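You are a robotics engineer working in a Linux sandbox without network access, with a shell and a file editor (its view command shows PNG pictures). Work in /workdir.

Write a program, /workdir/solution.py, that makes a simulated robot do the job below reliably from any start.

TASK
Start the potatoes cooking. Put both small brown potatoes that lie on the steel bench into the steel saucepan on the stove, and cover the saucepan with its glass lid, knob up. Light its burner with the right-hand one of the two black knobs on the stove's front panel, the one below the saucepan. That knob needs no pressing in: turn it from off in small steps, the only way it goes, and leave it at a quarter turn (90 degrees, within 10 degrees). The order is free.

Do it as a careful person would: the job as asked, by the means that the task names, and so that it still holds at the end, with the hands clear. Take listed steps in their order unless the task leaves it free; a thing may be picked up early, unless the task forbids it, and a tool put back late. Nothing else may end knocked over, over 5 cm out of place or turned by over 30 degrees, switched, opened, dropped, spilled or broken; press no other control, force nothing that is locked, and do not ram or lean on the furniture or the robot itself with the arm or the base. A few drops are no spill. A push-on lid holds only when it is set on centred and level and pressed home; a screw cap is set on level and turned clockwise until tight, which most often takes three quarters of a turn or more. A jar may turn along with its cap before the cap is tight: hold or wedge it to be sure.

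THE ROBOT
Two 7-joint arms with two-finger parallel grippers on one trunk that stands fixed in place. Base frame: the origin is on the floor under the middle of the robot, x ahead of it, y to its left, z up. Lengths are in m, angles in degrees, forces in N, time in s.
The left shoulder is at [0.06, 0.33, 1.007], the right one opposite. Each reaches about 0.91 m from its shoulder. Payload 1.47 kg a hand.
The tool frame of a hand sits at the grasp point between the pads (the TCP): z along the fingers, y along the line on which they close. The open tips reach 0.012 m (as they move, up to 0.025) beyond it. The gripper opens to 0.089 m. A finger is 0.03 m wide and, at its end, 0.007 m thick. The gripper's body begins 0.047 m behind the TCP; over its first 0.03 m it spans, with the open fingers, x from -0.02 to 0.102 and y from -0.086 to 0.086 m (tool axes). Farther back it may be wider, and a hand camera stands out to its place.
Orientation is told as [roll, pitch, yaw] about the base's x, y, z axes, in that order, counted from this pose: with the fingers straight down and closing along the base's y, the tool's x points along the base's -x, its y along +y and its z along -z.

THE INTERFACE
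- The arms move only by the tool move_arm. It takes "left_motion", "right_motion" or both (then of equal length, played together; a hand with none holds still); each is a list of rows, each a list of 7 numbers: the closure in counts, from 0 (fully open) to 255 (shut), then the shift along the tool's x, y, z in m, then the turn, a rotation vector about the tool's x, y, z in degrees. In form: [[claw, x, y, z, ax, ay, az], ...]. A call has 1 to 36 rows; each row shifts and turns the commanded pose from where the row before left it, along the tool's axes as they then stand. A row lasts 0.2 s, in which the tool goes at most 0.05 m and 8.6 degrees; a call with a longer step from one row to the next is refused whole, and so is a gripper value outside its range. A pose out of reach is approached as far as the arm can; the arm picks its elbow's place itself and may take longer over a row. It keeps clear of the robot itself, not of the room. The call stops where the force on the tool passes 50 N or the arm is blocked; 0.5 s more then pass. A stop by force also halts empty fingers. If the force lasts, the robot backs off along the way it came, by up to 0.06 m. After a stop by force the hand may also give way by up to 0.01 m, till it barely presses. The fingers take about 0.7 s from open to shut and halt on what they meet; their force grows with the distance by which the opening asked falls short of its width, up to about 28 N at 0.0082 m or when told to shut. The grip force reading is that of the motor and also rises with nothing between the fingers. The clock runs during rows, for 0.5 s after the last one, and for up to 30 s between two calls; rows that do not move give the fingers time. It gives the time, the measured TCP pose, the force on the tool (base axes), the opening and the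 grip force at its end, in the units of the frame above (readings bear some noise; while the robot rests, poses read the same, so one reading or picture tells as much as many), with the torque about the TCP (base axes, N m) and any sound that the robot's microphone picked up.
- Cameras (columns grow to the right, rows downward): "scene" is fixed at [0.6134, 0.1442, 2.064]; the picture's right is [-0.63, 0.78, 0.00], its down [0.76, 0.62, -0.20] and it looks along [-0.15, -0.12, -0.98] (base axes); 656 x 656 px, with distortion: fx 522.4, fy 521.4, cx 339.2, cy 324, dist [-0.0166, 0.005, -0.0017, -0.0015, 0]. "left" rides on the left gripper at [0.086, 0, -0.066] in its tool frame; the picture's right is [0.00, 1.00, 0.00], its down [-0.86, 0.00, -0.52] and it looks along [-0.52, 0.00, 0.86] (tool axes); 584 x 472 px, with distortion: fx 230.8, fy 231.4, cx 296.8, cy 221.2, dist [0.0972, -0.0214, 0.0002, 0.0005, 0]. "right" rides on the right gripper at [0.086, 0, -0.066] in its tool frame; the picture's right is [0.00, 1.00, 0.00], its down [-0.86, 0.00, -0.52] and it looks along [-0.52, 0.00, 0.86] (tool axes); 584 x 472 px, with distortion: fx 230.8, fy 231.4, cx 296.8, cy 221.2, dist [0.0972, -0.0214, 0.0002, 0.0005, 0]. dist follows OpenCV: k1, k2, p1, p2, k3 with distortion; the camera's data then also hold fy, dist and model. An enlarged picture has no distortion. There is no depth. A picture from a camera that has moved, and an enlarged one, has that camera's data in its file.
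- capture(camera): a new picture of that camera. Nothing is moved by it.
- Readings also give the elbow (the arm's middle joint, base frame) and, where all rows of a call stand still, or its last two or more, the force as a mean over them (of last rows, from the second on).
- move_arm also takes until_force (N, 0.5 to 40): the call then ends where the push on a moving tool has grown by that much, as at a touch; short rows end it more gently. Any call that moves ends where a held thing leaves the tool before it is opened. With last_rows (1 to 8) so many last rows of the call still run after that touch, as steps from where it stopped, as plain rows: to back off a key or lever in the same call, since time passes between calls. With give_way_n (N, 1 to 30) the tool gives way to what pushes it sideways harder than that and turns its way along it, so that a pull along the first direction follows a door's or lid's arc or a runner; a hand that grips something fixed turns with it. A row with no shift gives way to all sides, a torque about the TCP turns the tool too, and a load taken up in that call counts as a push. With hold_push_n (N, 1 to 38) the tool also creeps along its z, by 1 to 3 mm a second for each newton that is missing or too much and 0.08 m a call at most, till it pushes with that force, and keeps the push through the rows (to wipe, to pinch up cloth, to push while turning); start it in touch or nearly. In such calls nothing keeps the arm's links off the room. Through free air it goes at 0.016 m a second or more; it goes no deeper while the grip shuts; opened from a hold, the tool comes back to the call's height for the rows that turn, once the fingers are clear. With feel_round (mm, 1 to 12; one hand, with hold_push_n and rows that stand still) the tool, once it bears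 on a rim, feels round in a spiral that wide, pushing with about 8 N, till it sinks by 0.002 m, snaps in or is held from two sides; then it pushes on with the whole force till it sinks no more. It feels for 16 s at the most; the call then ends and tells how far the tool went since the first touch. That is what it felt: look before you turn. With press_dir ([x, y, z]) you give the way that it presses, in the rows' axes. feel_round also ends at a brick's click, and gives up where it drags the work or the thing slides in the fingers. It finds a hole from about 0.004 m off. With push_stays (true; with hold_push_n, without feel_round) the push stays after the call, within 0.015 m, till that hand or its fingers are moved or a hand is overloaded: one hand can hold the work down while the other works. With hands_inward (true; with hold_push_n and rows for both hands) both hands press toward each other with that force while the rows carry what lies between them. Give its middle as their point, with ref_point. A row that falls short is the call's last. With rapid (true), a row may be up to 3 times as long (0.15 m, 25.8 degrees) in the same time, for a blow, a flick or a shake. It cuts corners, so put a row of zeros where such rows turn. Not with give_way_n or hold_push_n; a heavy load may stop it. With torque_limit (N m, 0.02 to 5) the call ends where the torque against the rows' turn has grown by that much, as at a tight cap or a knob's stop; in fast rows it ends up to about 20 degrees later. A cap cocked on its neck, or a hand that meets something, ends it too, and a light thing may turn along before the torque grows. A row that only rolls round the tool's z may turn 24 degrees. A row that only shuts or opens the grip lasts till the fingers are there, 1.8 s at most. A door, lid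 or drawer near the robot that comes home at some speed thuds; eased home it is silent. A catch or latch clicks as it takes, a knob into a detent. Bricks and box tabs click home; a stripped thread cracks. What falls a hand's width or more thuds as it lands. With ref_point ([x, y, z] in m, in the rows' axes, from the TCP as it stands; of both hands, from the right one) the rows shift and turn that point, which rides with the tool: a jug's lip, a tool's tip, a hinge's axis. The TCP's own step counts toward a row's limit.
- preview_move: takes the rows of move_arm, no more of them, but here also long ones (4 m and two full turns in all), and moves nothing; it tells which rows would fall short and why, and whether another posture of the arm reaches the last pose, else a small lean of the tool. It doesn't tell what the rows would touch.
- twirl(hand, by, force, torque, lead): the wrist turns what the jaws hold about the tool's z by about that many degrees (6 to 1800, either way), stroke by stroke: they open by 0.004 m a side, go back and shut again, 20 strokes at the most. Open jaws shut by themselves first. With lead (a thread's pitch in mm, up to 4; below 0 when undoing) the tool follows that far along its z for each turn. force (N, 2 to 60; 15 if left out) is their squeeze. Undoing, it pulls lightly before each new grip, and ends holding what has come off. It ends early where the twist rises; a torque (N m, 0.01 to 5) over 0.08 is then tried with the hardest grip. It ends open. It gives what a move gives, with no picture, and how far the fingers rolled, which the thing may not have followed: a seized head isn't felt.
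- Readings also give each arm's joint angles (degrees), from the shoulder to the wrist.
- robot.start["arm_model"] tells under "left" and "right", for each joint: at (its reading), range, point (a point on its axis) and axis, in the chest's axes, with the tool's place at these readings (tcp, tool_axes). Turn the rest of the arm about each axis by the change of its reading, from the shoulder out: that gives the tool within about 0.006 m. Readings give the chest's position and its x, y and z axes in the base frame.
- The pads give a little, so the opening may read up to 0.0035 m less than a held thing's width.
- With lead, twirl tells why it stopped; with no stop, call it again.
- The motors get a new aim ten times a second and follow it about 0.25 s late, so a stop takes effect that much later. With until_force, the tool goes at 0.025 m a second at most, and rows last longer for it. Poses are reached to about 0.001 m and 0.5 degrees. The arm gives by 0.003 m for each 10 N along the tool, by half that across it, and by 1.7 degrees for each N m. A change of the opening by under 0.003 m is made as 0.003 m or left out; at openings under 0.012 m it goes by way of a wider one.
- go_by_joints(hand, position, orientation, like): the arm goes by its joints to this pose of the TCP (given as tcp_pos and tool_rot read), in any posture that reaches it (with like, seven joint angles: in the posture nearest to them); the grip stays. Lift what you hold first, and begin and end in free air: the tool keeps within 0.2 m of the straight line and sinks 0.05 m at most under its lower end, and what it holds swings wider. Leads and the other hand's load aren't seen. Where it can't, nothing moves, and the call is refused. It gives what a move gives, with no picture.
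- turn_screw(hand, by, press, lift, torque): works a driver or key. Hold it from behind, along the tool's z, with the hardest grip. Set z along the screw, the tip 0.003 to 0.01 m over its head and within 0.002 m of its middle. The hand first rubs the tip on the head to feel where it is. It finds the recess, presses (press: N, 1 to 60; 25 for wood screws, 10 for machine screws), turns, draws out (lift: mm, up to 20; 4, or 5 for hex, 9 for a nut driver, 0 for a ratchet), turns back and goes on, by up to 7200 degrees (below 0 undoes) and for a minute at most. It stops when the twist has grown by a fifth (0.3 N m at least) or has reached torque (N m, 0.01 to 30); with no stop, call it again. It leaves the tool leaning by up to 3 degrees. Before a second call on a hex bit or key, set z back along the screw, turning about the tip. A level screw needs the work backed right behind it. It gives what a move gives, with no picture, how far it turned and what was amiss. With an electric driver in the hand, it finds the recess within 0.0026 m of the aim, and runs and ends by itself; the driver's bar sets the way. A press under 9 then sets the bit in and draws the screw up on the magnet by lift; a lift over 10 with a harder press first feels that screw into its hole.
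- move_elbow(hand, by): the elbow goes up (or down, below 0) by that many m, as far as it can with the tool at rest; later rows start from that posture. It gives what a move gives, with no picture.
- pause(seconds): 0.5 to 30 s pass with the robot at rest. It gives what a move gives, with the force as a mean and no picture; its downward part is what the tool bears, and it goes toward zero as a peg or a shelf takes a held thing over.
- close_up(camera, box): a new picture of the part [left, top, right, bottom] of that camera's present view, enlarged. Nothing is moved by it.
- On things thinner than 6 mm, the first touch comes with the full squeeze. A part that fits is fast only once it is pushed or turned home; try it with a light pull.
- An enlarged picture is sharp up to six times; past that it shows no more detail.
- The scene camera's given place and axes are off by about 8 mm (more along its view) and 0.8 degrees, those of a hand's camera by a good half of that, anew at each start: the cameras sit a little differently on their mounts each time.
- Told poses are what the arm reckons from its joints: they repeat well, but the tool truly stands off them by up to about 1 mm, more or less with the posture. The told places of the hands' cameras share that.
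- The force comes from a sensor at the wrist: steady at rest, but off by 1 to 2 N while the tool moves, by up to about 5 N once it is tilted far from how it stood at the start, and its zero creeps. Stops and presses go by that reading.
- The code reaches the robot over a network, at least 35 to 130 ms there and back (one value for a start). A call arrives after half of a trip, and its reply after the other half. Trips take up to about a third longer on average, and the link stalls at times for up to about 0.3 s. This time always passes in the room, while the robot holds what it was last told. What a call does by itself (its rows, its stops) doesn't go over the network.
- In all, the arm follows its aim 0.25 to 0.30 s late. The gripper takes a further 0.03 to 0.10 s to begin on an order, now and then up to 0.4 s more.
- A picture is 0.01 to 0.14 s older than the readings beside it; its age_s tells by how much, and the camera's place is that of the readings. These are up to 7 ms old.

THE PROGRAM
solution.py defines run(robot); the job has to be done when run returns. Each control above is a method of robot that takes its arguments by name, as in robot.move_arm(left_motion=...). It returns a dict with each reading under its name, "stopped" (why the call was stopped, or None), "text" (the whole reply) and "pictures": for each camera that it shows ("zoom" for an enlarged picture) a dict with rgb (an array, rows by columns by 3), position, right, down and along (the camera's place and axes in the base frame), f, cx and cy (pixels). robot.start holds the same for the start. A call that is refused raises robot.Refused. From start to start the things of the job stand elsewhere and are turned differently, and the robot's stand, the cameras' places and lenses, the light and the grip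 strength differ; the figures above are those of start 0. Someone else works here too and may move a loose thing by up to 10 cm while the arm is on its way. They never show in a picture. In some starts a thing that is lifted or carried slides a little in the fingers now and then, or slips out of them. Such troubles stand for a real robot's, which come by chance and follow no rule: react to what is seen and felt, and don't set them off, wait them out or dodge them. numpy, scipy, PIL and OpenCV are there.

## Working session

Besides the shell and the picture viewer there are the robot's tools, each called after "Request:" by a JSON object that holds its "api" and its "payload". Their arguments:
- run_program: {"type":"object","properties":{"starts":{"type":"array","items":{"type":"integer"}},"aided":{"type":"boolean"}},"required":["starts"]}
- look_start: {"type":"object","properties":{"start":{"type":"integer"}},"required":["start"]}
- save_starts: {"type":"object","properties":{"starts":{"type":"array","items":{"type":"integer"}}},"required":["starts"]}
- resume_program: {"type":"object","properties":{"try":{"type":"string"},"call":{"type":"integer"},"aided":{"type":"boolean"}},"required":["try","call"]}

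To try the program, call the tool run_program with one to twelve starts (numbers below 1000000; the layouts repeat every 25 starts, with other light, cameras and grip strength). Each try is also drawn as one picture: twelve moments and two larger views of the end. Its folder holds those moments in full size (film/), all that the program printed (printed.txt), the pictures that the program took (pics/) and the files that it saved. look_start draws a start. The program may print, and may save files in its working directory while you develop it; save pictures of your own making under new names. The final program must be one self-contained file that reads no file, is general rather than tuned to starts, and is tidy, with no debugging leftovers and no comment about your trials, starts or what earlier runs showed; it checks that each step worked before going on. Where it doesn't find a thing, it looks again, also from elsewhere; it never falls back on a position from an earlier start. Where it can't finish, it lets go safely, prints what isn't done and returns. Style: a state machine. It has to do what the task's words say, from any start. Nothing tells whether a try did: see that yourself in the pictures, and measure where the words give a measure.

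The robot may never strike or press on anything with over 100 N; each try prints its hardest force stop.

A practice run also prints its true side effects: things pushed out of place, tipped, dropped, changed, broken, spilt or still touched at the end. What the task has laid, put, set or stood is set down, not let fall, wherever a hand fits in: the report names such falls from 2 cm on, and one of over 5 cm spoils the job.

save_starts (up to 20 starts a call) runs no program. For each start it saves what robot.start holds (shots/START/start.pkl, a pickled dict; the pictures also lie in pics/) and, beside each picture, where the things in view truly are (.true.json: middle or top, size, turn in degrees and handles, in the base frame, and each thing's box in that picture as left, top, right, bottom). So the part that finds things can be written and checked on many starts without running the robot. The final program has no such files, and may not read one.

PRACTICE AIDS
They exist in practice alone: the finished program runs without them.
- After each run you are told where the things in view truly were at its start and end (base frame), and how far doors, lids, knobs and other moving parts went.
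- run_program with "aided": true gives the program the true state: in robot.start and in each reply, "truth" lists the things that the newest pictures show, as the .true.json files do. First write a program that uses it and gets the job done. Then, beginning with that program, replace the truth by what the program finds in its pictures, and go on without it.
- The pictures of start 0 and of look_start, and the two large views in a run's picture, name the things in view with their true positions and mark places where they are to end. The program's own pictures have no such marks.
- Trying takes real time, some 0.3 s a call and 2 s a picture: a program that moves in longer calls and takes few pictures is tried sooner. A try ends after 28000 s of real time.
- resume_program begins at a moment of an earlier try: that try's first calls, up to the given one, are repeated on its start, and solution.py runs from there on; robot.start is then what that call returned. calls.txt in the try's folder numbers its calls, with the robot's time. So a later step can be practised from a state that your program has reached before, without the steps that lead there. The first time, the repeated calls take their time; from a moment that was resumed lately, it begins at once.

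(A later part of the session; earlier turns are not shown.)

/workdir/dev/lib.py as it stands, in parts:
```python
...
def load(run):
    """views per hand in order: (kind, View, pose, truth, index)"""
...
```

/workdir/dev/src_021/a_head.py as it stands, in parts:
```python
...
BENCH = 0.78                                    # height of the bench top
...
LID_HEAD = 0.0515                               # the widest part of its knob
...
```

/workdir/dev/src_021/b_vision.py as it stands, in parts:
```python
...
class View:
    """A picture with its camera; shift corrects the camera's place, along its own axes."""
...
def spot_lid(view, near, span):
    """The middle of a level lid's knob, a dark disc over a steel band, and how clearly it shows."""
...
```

Request:
{"api": "run_program", "payload": {"starts": [101,103,105,107,109,111,113,116,118,120,122,124]}}

```text
start 101: the program ran to its end; ended at 225 s after 108 calls; force stops 0; side effects: none; picture: runs/027_start101/film.png
truly, at the start (base frame, m): new potato middle [0.354, -0.146, 0.796], turned 44.0 degrees; saucepan middle [0.702, -0.174, 0.967], turned -125.0 degrees; new potato middle [0.344, -0.29, 0.796], turned -127.0 degrees; saucepan lid middle [0.435, 0.301, 0.809], turned -30.0 degrees; right knob of the stove middle [0.575, -0.05, 0.832], turned to 0.0 degrees (shut 0.0, open 160.0); wooden wok spatula middle [0.696, 0.189, 0.998], turned -106.0 degrees; left knob of the stove middle [0.575, 0.24, 0.832], turned to 0.0 degrees (shut 0.0, open 160.0); sliver of ginger middle [0.712, 0.214, 0.93], turned -64.0 degrees
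truly, at the end (base frame, m): new potato middle [0.753, -0.119, 0.945], turned 66.0 degrees; saucepan middle [0.702, -0.174, 0.967], turned -125.0 degrees; new potato middle [0.794, -0.088, 0.943], turned 176.0 degrees; saucepan lid middle [0.75, -0.105, 1.033], turned -123.0 degrees; right knob of the stove middle [0.575, -0.05, 0.832], turned to 89.3 degrees (shut 0.0, open 160.0); right pan support middle [0.75, -0.106, 0.898], turned -90.0 degrees; wooden wok spatula middle [0.696, 0.189, 0.998], turned -106.0 degrees; left knob of the stove middle [0.575, 0.24, 0.832], turned to 0.0 degrees (shut 0.0, open 160.0); wok middle [0.75, 0.3, 0.969], turned -90.0 degrees; chip of garlic middle [0.602, -0.379, 0.797], turned 166.0 degrees; piece of spring onion middle [0.613, -0.38, 0.793], turned 148.0 degrees; piece of spring onion middle [0.623, -0.373, 0.792], turned -64.0 degrees; slice of ginger middle [0.752, 0.356, 0.923], turned -25.0 degrees; piece of spring onion middle [0.615, -0.389, 0.797], turned 53.0 degrees
truly, parts that move: right knob of the stove turns from 0 (shut) to 160 (open) degrees: 0 at the start, 0 to 90 on the way, 89.3 at the end; left knob of the stove turns from 0 (shut) to 160 (open) degrees: 0 at the start, 0 to 0 on the way, 0 at the end
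All done.

start 103: the program ran to its end; ended at 225 s after 108 calls; force stops 0; side effects: none; picture: runs/027_start103/film.png
truly, at the start (base frame, m): new potato middle [0.424, -0.046, 0.796], turned -142.0 degrees; saucepan middle [0.702, -0.124, 0.967], turned -125.0 degrees; new potato middle [0.48, -0.381, 0.796], turned 124.0 degrees; saucepan lid middle [0.44, 0.254, 0.809], turned -100.0 degrees; right knob of the stove middle [0.575, 0.0, 0.832], turned to 0.0 degrees (shut 0.0, open 160.0)
truly, at the end (base frame, m): new potato middle [0.78, -0.02, 0.945], turned -106.0 degrees; saucepan middle [0.702, -0.124, 0.967], turned -125.0 degrees; new potato middle [0.764, -0.071, 0.943], turned -117.0 degrees; saucepan lid middle [0.749, -0.056, 1.033], turned -85.0 degrees; right knob of the stove middle [0.575, 0.0, 0.832], turned to 89.5 degrees (shut 0.0, open 160.0); wooden wok spatula middle [0.696, 0.239, 0.998], turned -106.0 degrees; right pan support middle [0.75, -0.056, 0.898], turned -90.0 degrees; left knob of the stove middle [0.575, 0.29, 0.832], turned to 0.0 degrees (shut 0.0, open 160.0); chip of garlic middle [0.602, -0.329, 0.797], turned 166.0 degrees; piece of spring onion middle [0.613, -0.33, 0.793], turned 148.0 degrees; wok middle [0.75, 0.35, 0.969], turned -90.0 degrees; piece of spring onion middle [0.615, -0.339, 0.797], turned 53.0 degrees; piece of spring onion middle [0.623, -0.323, 0.792], turned -64.0 degrees; chip of garlic middle [0.599, -0.349, 0.794], turned -61.0 degrees; white bowl with a dark rim middle [0.63, -0.35, 0.81], turned -90.0 degrees; piece of spring onion middle [0.633, -0.322, 0.792], turned 40.0 degrees
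truly, parts that move: right knob of the stove turns from 0 (shut) to 160 (open) degrees: 0 at the start, 0 to 90.3 on the way, 89.5 at the end; left knob of the stove turns from 0 (shut) to 160 (open) degrees: 0 at the start, 0 to 0 on the way, 0 at the end
All done.

start 105: the program ran to its end; ended at 216 s after 108 calls; force stops 0; side effects: none; picture: runs/027_start105/film.png
truly, at the start (base frame, m): new potato middle [0.407, -0.268, 0.796], turned -48.0 degrees; saucepan middle [0.702, -0.074, 0.967], turned -125.0 degrees; new potato middle [0.497, -0.289, 0.796], turned -71.0 degrees; saucepan lid middle [0.49, 0.165, 0.809], turned -166.0 degrees; right knob of the stove middle [0.575, 0.05, 0.832], turned to 0.0 degrees (shut 0.0, open 160.0)
truly, at the end (base frame, m): new potato middle [0.747, 0.011, 0.946], turned 3.0 degrees; saucepan middle [0.702, -0.074, 0.967], turned -125.0 degrees; new potato middle [0.796, -0.01, 0.943], turned -51.0 degrees; saucepan lid middle [0.749, -0.006, 1.034], turned -162.0 degrees; right knob of the stove middle [0.575, 0.05, 0.832], turned to 89.3 degrees (shut 0.0, open 160.0); wooden wok spatula middle [0.696, 0.289, 0.998], turned -106.0 degrees; left knob of the stove middle [0.575, 0.34, 0.832], turned to 0.0 degrees (shut 0.0, open 160.0); chip of garlic middle [0.602, -0.28, 0.797], turned 166.0 degrees; piece of spring onion middle [0.613, -0.28, 0.793], turned 148.0 degrees; piece of spring onion middle [0.615, -0.289, 0.797], turned 53.0 degrees; chip of garlic middle [0.599, -0.299, 0.794], turned -61.0 degrees; white bowl with a dark rim middle [0.63, -0.3, 0.81], turned -90.0 degrees; piece of spring onion middle [0.623, -0.273, 0.792], turned -64.0 degrees; piece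 of spring onion middle [0.632, -0.272, 0.792], turned 40.0 degrees; piece of spring onion middle [0.615, -0.306, 0.796], turned -26.0 degrees; chip of garlic middle [0.607, -0.303, 0.79], turned -94.0 degrees
truly, parts that move: right knob of the stove turns from 0 (shut) to 160 (open) degrees: 0 at the start, 0 to 89.9 on the way, 89.3 at the end; left knob of the stove turns from 0 (shut) to 160 (open) degrees: 0 at the start, 0 to 0 on the way, 0 at the end
All done.

start 107: the program ran to its end; ended at 206 s after 103 calls; force stops 0; side effects: none; picture: runs/027_start107/film.png
truly, at the start (base frame, m): new potato middle [0.383, 0.024, 0.796], turned 9.0 degrees; saucepan middle [0.652, -0.074, 0.967], turned -125.0 degrees; new potato middle [0.442, -0.283, 0.796], turned -129.0 degrees; saucepan lid middle [0.426, 0.431, 0.809], turned -176.0 degrees; right knob of the stove middle [0.525, 0.05, 0.832], turned to 0.0 degrees (shut 0.0, open 160.0)
truly, at the end (base frame, m): new potato middle [0.704, 0.009, 0.945], turned -47.0 degrees; saucepan middle [0.652, -0.074, 0.967], turned -125.0 degrees; new potato middle [0.752, -0.014, 0.943], turned 166.0 degrees; saucepan lid middle [0.7, -0.005, 1.034], turned -174.0 degrees; right knob of the stove middle [0.525, 0.05, 0.832], turned to 89.3 degrees (shut 0.0, open 160.0); wooden wok spatula middle [0.646, 0.289, 0.998], turned -106.0 degrees; left knob of the stove middle [0.525, 0.34, 0.832], turned to 0.0 degrees (shut 0.0, open 160.0); wok middle [0.7, 0.4, 0.969], turned -90.0 degrees; sliver of ginger middle [0.662, 0.314, 0.93], turned -64.0 degrees; chip of garlic middle [0.552, -0.28, 0.797], turned 166.0 degrees; right pan support middle [0.7, -0.006, 0.898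], turned -90.0 degrees; piece of spring onion middle [0.563, -0.28, 0.793], turned 148.0 degrees; white bowl with a dark rim middle [0.58, -0.3, 0.81], turned -90.0 degrees; piece of spring onion middle [0.565, -0.289, 0.797], turned 53.0 degrees; piece of spring onion middle [0.573, -0.273, 0.792], turned -64.0 degrees; chip of garlic middle [0.549, -0.299, 0.794], turned -61.0 degrees
truly, parts that move: right knob of the stove turns from 0 (shut) to 160 (open) degrees: 0 at the start, 0 to 90.1 on the way, 89.3 at the end; left knob of the stove turns from 0 (shut) to 160 (open) degrees: 0 at the start, 0 to 0 on the way, 0 at the end
All done.

start 109: the program ran to its end; ended at 238 s after 108 calls; force stops 0; side effects: none; picture: runs/027_start109/film.png
truly, at the start (base frame, m): new potato middle [0.251, -0.087, 0.796], turned 66.0 degrees; saucepan middle [0.652, -0.124, 0.967], turned -125.0 degrees; new potato middle [0.282, -0.423, 0.796], turned 178.0 degrees; saucepan lid middle [0.334, 0.442, 0.809], turned 9.0 degrees; right knob of the stove middle [0.525, 0.0, 0.832], turned to 0.0 degrees (shut 0.0, open 160.0); wooden wok spatula middle [0.646, 0.239, 0.998], turned -106.0 degrees; sliver of ginger middle [0.662, 0.264, 0.93], turned -64.0 degrees
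truly, at the end (base frame, m): new potato middle [0.739, -0.021, 0.945], turned 68.0 degrees; saucepan middle [0.652, -0.124, 0.967], turned -125.0 degrees; new potato middle [0.711, -0.069, 0.943], turned -118.0 degrees; saucepan lid middle [0.7, -0.055, 1.033], turned 22.0 degrees; right knob of the stove middle [0.525, 0.0, 0.832], turned to 89.5 degrees (shut 0.0, open 160.0); wooden wok spatula middle [0.646, 0.239, 0.998], turned -106.0 degrees; right pan support middle [0.7, -0.056, 0.898], turned -90.0 degrees; wok middle [0.7, 0.35, 0.969], turned -90.0 degrees; left knob of the stove middle [0.525, 0.29, 0.832], turned to 0.0 degrees (shut 0.0, open 160.0); sliver of ginger middle [0.662, 0.264, 0.93], turned -64.0 degrees; chip of garlic middle [0.552, -0.33, 0.797], turned 166.0 degrees; sliver of ginger middle [0.689, 0.313, 0.923], turned 167.0 degrees; piece of spring onion middle [0.563, -0.33, 0.793], turned 148.0 degrees; piece of spring onion middle [0.573, -0.323, 0.792], turned -64.0 degrees; piece of spring onion middle [0.565, -0.339, 0.797], turned 53.0 degrees; chip of garlic middle [0.558, -0.335, 0.792], turned -139.0 degrees
truly, parts that move: right knob of the stove turns from 0 (shut) to 160 (open) degrees: 0 at the start, 0 to 90.1 on the way, 89.5 at the end; left knob of the stove turns from 0 (shut) to 160 (open) degrees: 0 at the start, 0 to 0 on the way, 0 at the end
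All done.

start 111: the program ran to its end; ended at 218 s after 109 calls; force stops 0; side effects: none; picture: runs/027_start111/film.png
truly, at the start (base frame, m): new potato middle [0.34, -0.243, 0.796], turned -58.0 degrees; saucepan middle [0.702, -0.174, 0.967], turned -125.0 degrees; new potato middle [0.447, -0.482, 0.796], turned -139.0 degrees; saucepan lid middle [0.459, 0.157, 0.809], turned 163.0 degrees; right knob of the stove middle [0.575, -0.05, 0.832], turned to 0.0 degrees (shut 0.0, open 160.0); wooden wok spatula middle [0.696, 0.189, 0.998], turned -106.0 degrees; left knob of the stove middle [0.575, 0.24, 0.832], turned to 0.0 degrees (shut 0.0, open 160.0)
truly, at the end (base frame, m): new potato middle [0.787, -0.09, 0.946], turned 166.0 degrees; saucepan middle [0.702, -0.174, 0.967], turned -125.0 degrees; new potato middle [0.762, -0.134, 0.943], turned -132.0 degrees; saucepan lid middle [0.749, -0.107, 1.033], turned 176.0 degrees; right knob of the stove middle [0.575, -0.05, 0.832], turned to 89.6 degrees (shut 0.0, open 160.0); right pan support middle [0.75, -0.106, 0.898], turned -90.0 degrees; wooden wok spatula middle [0.696, 0.189, 0.998], turned -106.0 degrees; left knob of the stove middle [0.575, 0.24, 0.832], turned to 0.0 degrees (shut 0.0, open 160.0); wok middle [0.75, 0.3, 0.969], turned -90.0 degrees; chip of garlic middle [0.602, -0.38, 0.797], turned 166.0 degrees; piece of spring onion middle [0.613, -0.38, 0.793], turned 148.0 degrees; piece of spring onion middle [0.623, -0.373, 0.792], turned -64.0 degrees; slice of ginger middle [0.752, 0.356, 0.923], turned -25.0 degrees; chip of garlic middle [0.608, -0.385, 0.792], turned -139.0 degrees
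truly, parts that move: right knob of the stove turns from 0 (shut) to 160 (open) degrees: 0 at the start, 0 to 89.7 on the way, 89.6 at the end; left knob of the stove turns from 0 (shut) to 160 (open) degrees: 0 at the start, 0 to 0 on the way, 0 at the end
All done.

start 113: the program ran to its end; ended at 239 s after 111 calls; force stops 0; side effects: none; picture: runs/027_start113/film.png
truly, at the start (base frame, m): new potato middle [0.335, -0.073, 0.796], turned 65.0 degrees; saucepan middle [0.702, -0.124, 0.967], turned -125.0 degrees; new potato middle [0.38, -0.206, 0.796], turned -50.0 degrees; saucepan lid middle [0.452, 0.206, 0.809], turned 70.0 degrees; right knob of the stove middle [0.575, 0.0, 0.832], turned to 0.0 degrees (shut 0.0, open 160.0)
truly, at the end (base frame, m): new potato middle [0.77, -0.081, 0.945], turned 80.0 degrees; saucepan middle [0.702, -0.124, 0.967], turned -125.0 degrees; new potato middle [0.781, -0.025, 0.943], turned 85.0 degrees; saucepan lid middle [0.75, -0.057, 1.033], turned 103.0 degrees; right knob of the stove middle [0.575, 0.0, 0.832], turned to 89.3 degrees (shut 0.0, open 160.0); wooden wok spatula middle [0.696, 0.239, 0.998], turned -106.0 degrees; right pan support middle [0.75, -0.056, 0.898], turned -90.0 degrees; left knob of the stove middle [0.575, 0.29, 0.832], turned to 0.0 degrees (shut 0.0, open 160.0); chip of garlic middle [0.602, -0.33, 0.797], turned 166.0 degrees; piece of spring onion middle [0.613, -0.33, 0.793], turned 148.0 degrees; wok middle [0.75, 0.35, 0.969], turned -90.0 degrees; piece of spring onion middle [0.615, -0.339, 0.797], turned 53.0 degrees; piece of spring onion middle [0.623, -0.323, 0.792], turned -64.0 degrees; chip of garlic middle [0.599,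 -0.349, 0.794], turned -61.0 degrees; white bowl with a dark rim middle [0.63, -0.35, 0.81], turned -90.0 degrees; piece of spring onion middle [0.632, -0.322, 0.792], turned 40.0 degrees
truly, parts that move: right knob of the stove turns from 0 (shut) to 160 (open) degrees: 0 at the start, 0 to 89.8 on the way, 89.3 at the end; left knob of the stove turns from 0 (shut) to 160 (open) degrees: 0 at the start, 0 to 0 on the way, 0 at the end
take_lid: the lid does not show where it should
All done.

start 116: the program ran to its end; ended at 223 s after 106 calls; force stops 0; side effects: none; picture: runs/027_start116/film.png
truly, at the start (base frame, m): new potato middle [0.56, 0.076, 0.796], turned -146.0 degrees; saucepan middle [0.752, -0.124, 0.967], turned -125.0 degrees; new potato middle [0.505, -0.419, 0.796], turned 114.0 degrees; saucepan lid middle [0.422, 0.279, 0.809], turned -94.0 degrees; right knob of the stove middle [0.625, 0.0, 0.832], turned to 0.0 degrees (shut 0.0, open 160.0)
truly, at the end (base frame, m): new potato middle [0.816, -0.085, 0.945], turned -124.0 degrees; saucepan middle [0.752, -0.124, 0.967], turned -125.0 degrees; new potato middle [0.838, -0.041, 0.943], turned -153.0 degrees; saucepan lid middle [0.8, -0.055, 1.033], turned -62.0 degrees; right knob of the stove middle [0.625, 0.0, 0.832], turned to 90.7 degrees (shut 0.0, open 160.0); left knob of the stove middle [0.625, 0.29, 0.832], turned to 0.0 degrees (shut 0.0, open 160.0); wooden wok spatula middle [0.746, 0.239, 0.998], turned -106.0 degrees; right pan support middle [0.8, -0.056, 0.898], turned -90.0 degrees; piece of spring onion middle [0.663, -0.33, 0.793], turned 148.0 degrees; chip of garlic middle [0.649, -0.349, 0.794], turned -61.0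 degrees; piece of spring onion middle [0.665, -0.339, 0.797], turned 53.0 degrees; piece of spring onion middle [0.673, -0.323, 0.792], turned -64.0 degrees
truly, parts that move: right knob of the stove turns from 0 (shut) to 160 (open) degrees: 0 at the start, 0 to 91 on the way, 90.7 at the end; left knob of the stove turns from 0 (shut) to 160 (open) degrees: 0 at the start, 0 to 0 on the way, 0 at the end
All done.

start 118: the program ran to its end; ended at 207 s after 104 calls; force stops 0; side effects: none; picture: runs/027_start118/film.png
truly, at the start (base frame, m): new potato middle [0.319, -0.046, 0.796], turned -102.0 degrees; saucepan middle [0.702, -0.074, 0.967], turned -125.0 degrees; new potato middle [0.486, -0.196, 0.796], turned -19.0 degrees; saucepan lid middle [0.473, 0.366, 0.809], turned 101.0 degrees; right knob of the stove middle [0.575, 0.05, 0.832], turned to 0.0 degrees (shut 0.0, open 160.0)
truly, at the end (base frame, m): new potato middle [0.756, 0.016, 0.945], turned 179.0 degrees; saucepan middle [0.702, -0.074, 0.967], turned -125.0 degrees; new potato middle [0.803, -0.018, 0.943], turned -19.0 degrees; saucepan lid middle [0.751, -0.006, 1.033], turned 105.0 degrees; right knob of the stove middle [0.575, 0.05, 0.832], turned to 89.4 degrees (shut 0.0, open 160.0); wooden wok spatula middle [0.696, 0.289, 0.998], turned -106.0 degrees; left knob of the stove middle [0.575, 0.34, 0.832], turned to 0.0 degrees (shut 0.0, open 160.0); chip of garlic middle [0.602, -0.28, 0.797], turned 166.0 degrees; piece of spring onion middle [0.613, -0.28, 0.793], turned 148.0 degrees; piece of spring onion middle [0.615, -0.289, 0.797], turned 53.0 degrees; chip of garlic middle [0.599, -0.299, 0.794], turned -61.0 degrees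; white bowl with a dark rim middle [0.63, -0.3, 0.81], turned -90.0 degrees; piece of spring onion middle [0.623, -0.273, 0.792], turned -64.0 degrees; piece of spring onion middle [0.632, -0.272, 0.792], turned 40.0 degrees; piece of spring onion middle [0.615, -0.306, 0.796], turned -26.0 degrees; chip of garlic middle [0.607, -0.303, 0.79], turned -94.0 degrees
truly, parts that move: right knob of the stove turns from 0 (shut) to 160 (open) degrees: 0 at the start, 0 to 89.9 on the way, 89.4 at the end; left knob of the stove turns from 0 (shut) to 160 (open) degrees: 0 at the start, 0 to 0 on the way, 0 at the end
All done.

start 120: the program ran to its end; ended at 224 s after 105 calls; force stops 0; side effects: none; picture: runs/027_start120/film.png
truly, at the start (base frame, m): new potato middle [0.418, -0.099, 0.796], turned 175.0 degrees; saucepan middle [0.752, -0.174, 0.967], turned -125.0 degrees; new potato middle [0.459, -0.334, 0.796], turned 10.0 degrees; saucepan lid middle [0.447, 0.054, 0.809], turned -78.0 degrees; right knob of the stove middle [0.625, -0.05, 0.832], turned to 0.0 degrees (shut 0.0, open 160.0)
truly, at the end (base frame, m): new potato middle [0.843, -0.123, 0.945], turned 124.0 degrees; saucepan middle [0.752, -0.174, 0.967], turned -125.0 degrees; new potato middle [0.832, -0.073, 0.943], turned 25.0 degrees; saucepan lid middle [0.799, -0.105, 1.034], turned -94.0 degrees; right knob of the stove middle [0.625, -0.05, 0.832], turned to 89.3 degrees (shut 0.0, open 160.0); right pan support middle [0.8, -0.106, 0.898], turned -90.0 degrees; left knob of the stove middle [0.625, 0.24, 0.832], turned to 0.0 degrees (shut 0.0, open 160.0)
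truly, parts that move: right knob of the stove turns from 0 (shut) to 160 (open) degrees: 0 at the start, 0 to 89.7 on the way, 89.3 at the end; left knob of the stove turns from 0 (shut) to 160 (open) degrees: 0 at the start, 0 to 0 on the way, 0 at the end
All done.

start 122: the program ran to its end; ended at 230 s after 105 calls; force stops 0; side effects: none; picture: runs/027_start122/film.png
truly, at the start (base frame, m): new potato middle [0.523, -0.135, 0.796], turned -103.0 degrees; saucepan middle [0.752, -0.124, 0.967], turned -125.0 degrees; new potato middle [0.443, -0.295, 0.796], turned 177.0 degrees; saucepan lid middle [0.442, 0.285, 0.809], turned 13.0 degrees; right knob of the stove middle [0.625, 0.0, 0.832], turned to 0.0 degrees (shut 0.0, open 160.0)
truly, at the end (base frame, m): new potato middle [0.796, -0.026, 0.945], turned -171.0 degrees; saucepan middle [0.752, -0.124, 0.967], turned -125.0 degrees; new potato middle [0.842, -0.049, 0.943], turned -156.0 degrees; saucepan lid middle [0.799, -0.057, 1.033], turned 31.0 degrees; right knob of the stove middle [0.625, 0.0, 0.832], turned to 90.6 degrees (shut 0.0, open 160.0); left knob of the stove middle [0.625, 0.29, 0.832], turned to 0.0 degrees (shut 0.0, open 160.0); wooden wok spatula middle [0.746, 0.239, 0.998], turned -106.0 degrees; right pan support middle [0.8, -0.056, 0.898], turned -90.0 degrees; piece of spring onion middle [0.663, -0.33, 0.793], turned 148.0 degrees; chip of garlic middle [0.649, -0.349, 0.794], turned -61.0 degrees; piece of spring onion middle [0.665, -0.339, 0.797], turned 53.0 degrees; piece of spring onion middle [0.673, -0.323, 0.792], turned -64.0 degrees
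truly, parts that move: right knob of the stove turns from 0 (shut) to 160 (open) degrees: 0 at the start, 0 to 91 on the way, 90.6 at the end; left knob of the stove turns from 0 (shut) to 160 (open) degrees: 0 at the start, 0 to 0 on the way, 0 at the end
All done.

start 124: the program ran to its end; ended at 210 s after 103 calls; force stops 0; side effects: none; picture: runs/027_start124/film.png
truly, at the start (base frame, m): new potato middle [0.336, -0.152, 0.796], turned 45.0 degrees; saucepan middle [0.702, -0.074, 0.967], turned -125.0 degrees; new potato middle [0.376, -0.306, 0.796], turned 125.0 degrees; saucepan lid middle [0.465, 0.407, 0.809], turned -86.0 degrees; right knob of the stove middle [0.575, 0.05, 0.832], turned to 0.0 degrees (shut 0.0, open 160.0)
truly, at the end (base frame, m): new potato middle [0.748, 0.01, 0.946], turned -1.0 degrees; saucepan middle [0.702, -0.074, 0.967], turned -125.0 degrees; new potato middle [0.798, -0.009, 0.943], turned 150.0 degrees; saucepan lid middle [0.751, -0.006, 1.033], turned -82.0 degrees; right knob of the stove middle [0.575, 0.05, 0.832], turned to 89.3 degrees (shut 0.0, open 160.0); wooden wok spatula middle [0.696, 0.289, 0.998], turned -106.0 degrees; left knob of the stove middle [0.575, 0.34, 0.832], turned to 0.0 degrees (shut 0.0, open 160.0); chip of garlic middle [0.602, -0.279, 0.797], turned 166.0 degrees; piece of spring onion middle [0.613, -0.28, 0.793], turned 148.0 degrees; piece of spring onion middle [0.615, -0.289, 0.797], turned 53.0 degrees; chip of garlic middle [0.599, -0.299, 0.794], turned -61.0 degrees; white bowl with a dark rim middle [0.63, -0.3, 0.81], turned -90.0 degrees; piece of spring onion middle [0.623, -0.273, 0.792], turned -64.0 degrees; piece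 of spring onion middle [0.633, -0.272, 0.792], turned 40.0 degrees; piece of spring onion middle [0.615, -0.306, 0.796], turned -26.0 degrees; chip of garlic middle [0.607, -0.302, 0.79], turned -94.0 degrees
truly, parts that move: right knob of the stove turns from 0 (shut) to 160 (open) degrees: 0 at the start, 0 to 89.9 on the way, 89.3 at the end; left knob of the stove turns from 0 (shut) to 160 (open) degrees: 0 at the start, 0 to 0 on the way, 0 at the end
All done.
```

```bash
cd /workdir && ls runs/027_start113/pics | grep left.png | tr '\n' ' '; ls runs/027_start113/film; python3 - <<'E'
from PIL import Image, ImageDraw
import glob,json,re
import numpy as np
exec(open('dev/lib.py').read())
fs=[f for f in sorted(glob.glob('runs/027_start113/pics/*_left.png')) if int(f.split('/')[-1][:3])>20]
np.set_printoptions(precision=3)
W=Image.new('RGB',(1320,712))
for i,f in enumerate(fs):
    p=json.load(open(f[:-3]+'json')); p['rgb']=np.array(Image.open(f).convert('RGB'))
    print(f[-12:],p['position'],spot_lid(View(p),np.array([.45,.2,BENCH+LID_HEAD]),(.15,.15)))
for i,f in enumerate(fs[2:4]+fs[4:5]+fs[6:8]):
    m=Image.open(f).convert('RGB').resize((440,356)); ImageDraw.Draw(m).text((5,5),f[-12:],fill=(255,0,0)); W.paste(m,((i%3)*440,(i//3)*356))
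f=sorted(glob.glob('runs/027_start113/pics/*_right.png'))[-1]
W.paste(Image.open(f).convert('RGB').resize((440,356)),(880,356)); W.save('v/s113.png')
E
```

```text
000_left.png 002_left.png 072_left.png 075_left.png 079_left.png 082_left.png 085_left.png 087_left.png 091_left.png 095_left.png 101_left.png 105_left.png 00_0s.png
01_16s.png
02_40s.png
03_60s.png
04_73s.png
05_91s.png
06_116s.png
07_138s.png
08_157s.png
09_176s.png
10_216s.png
11_239s.png
072_left.png [0.4529, 0.263, 1.2536] (array([0.456, 0.204, 0.832]), np.float32(1.0240101))
075_left.png [0.67, -0.0127, 1.2307] (array([0.46 , 0.2  , 0.832]), np.float32(0.1715538))
079_left.png [0.4645, 0.1992, 1.0012] (array([0.454, 0.204, 0.832]), np.float32(1.0379384))
082_left.png [0.4799, 0.1905, 0.9493] (array([0.399, 0.192, 0.832]), np.float32(0.7798833))
085_left.png [0.4522, 0.2633, 1.254] (array([0.404, 0.189, 0.832]), np.float32(0.8783447))
087_left.png [0.66, -0.0354, 1.2305] (array([0.601, 0.356, 0.832]), np.float32(0.2945497))
091_left.png [0.408, 0.1858, 1.0003] (array([0.403, 0.191, 0.832]), np.float32(1.0596011))
095_left.png [0.4167, 0.1635, 0.9478] (array([0.402, 0.189, 0.832]), np.float32(0.9374069))
101_left.png [0.7758, -0.0707, 1.1966] (array([0.572, 0.092, 0.832]), np.float32(0.22973979))
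105_left.png [0.7559, -0.0598, 1.2248] (array([0.594, 0.158, 0.832]), np.float32(0.23320678))
```

View /workdir/v/s113.png

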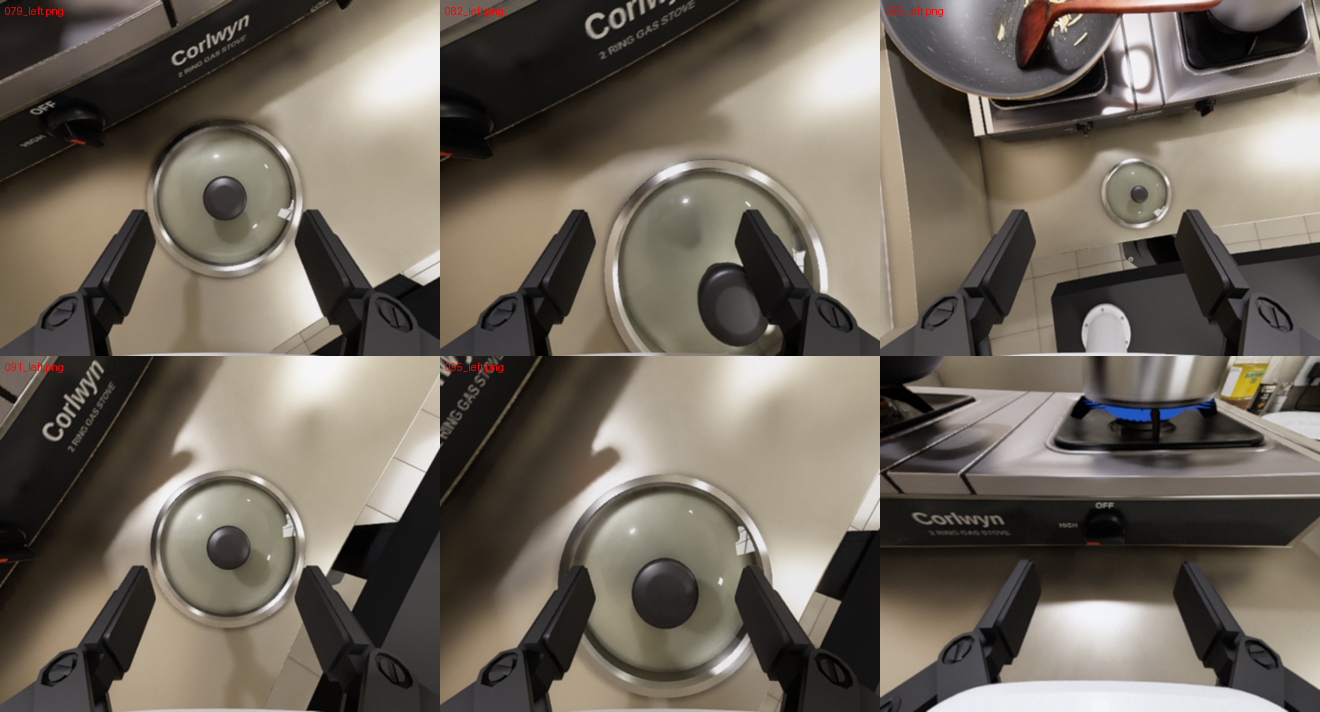

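```bash
cd /workdir && cmp solution.py dev/final_v2.py && cmp solution.py runs/027_start124/solution.py && echo "solution.py is the tested final file" && grep -n "^import\|^from" solution.py && tail -14 solution.py
```

```text
solution.py is the tested final file
7:from collections import Counter, namedtuple
8:from contextlib import contextmanager
9:from itertools import combinations, product
11:import cv2
12:import numpy as np
13:from scipy.spatial.transform import Rotation


def run(robot):
    job, state = Job(robot), "clear_view"
    while state:
        job.visits[state] += 1
        try:
            if job.visits[state] > MOST_VISITS:
                raise Trouble("this has been tried too often")
            state = getattr(job, state)()
        except (Trouble, robot.Refused) as trouble:
            print(f"{state}: {trouble}")
            state = job.after_trouble(state)
    print("Not done: " + ", ".join(job.undone) if job.undone else "All done.")
```

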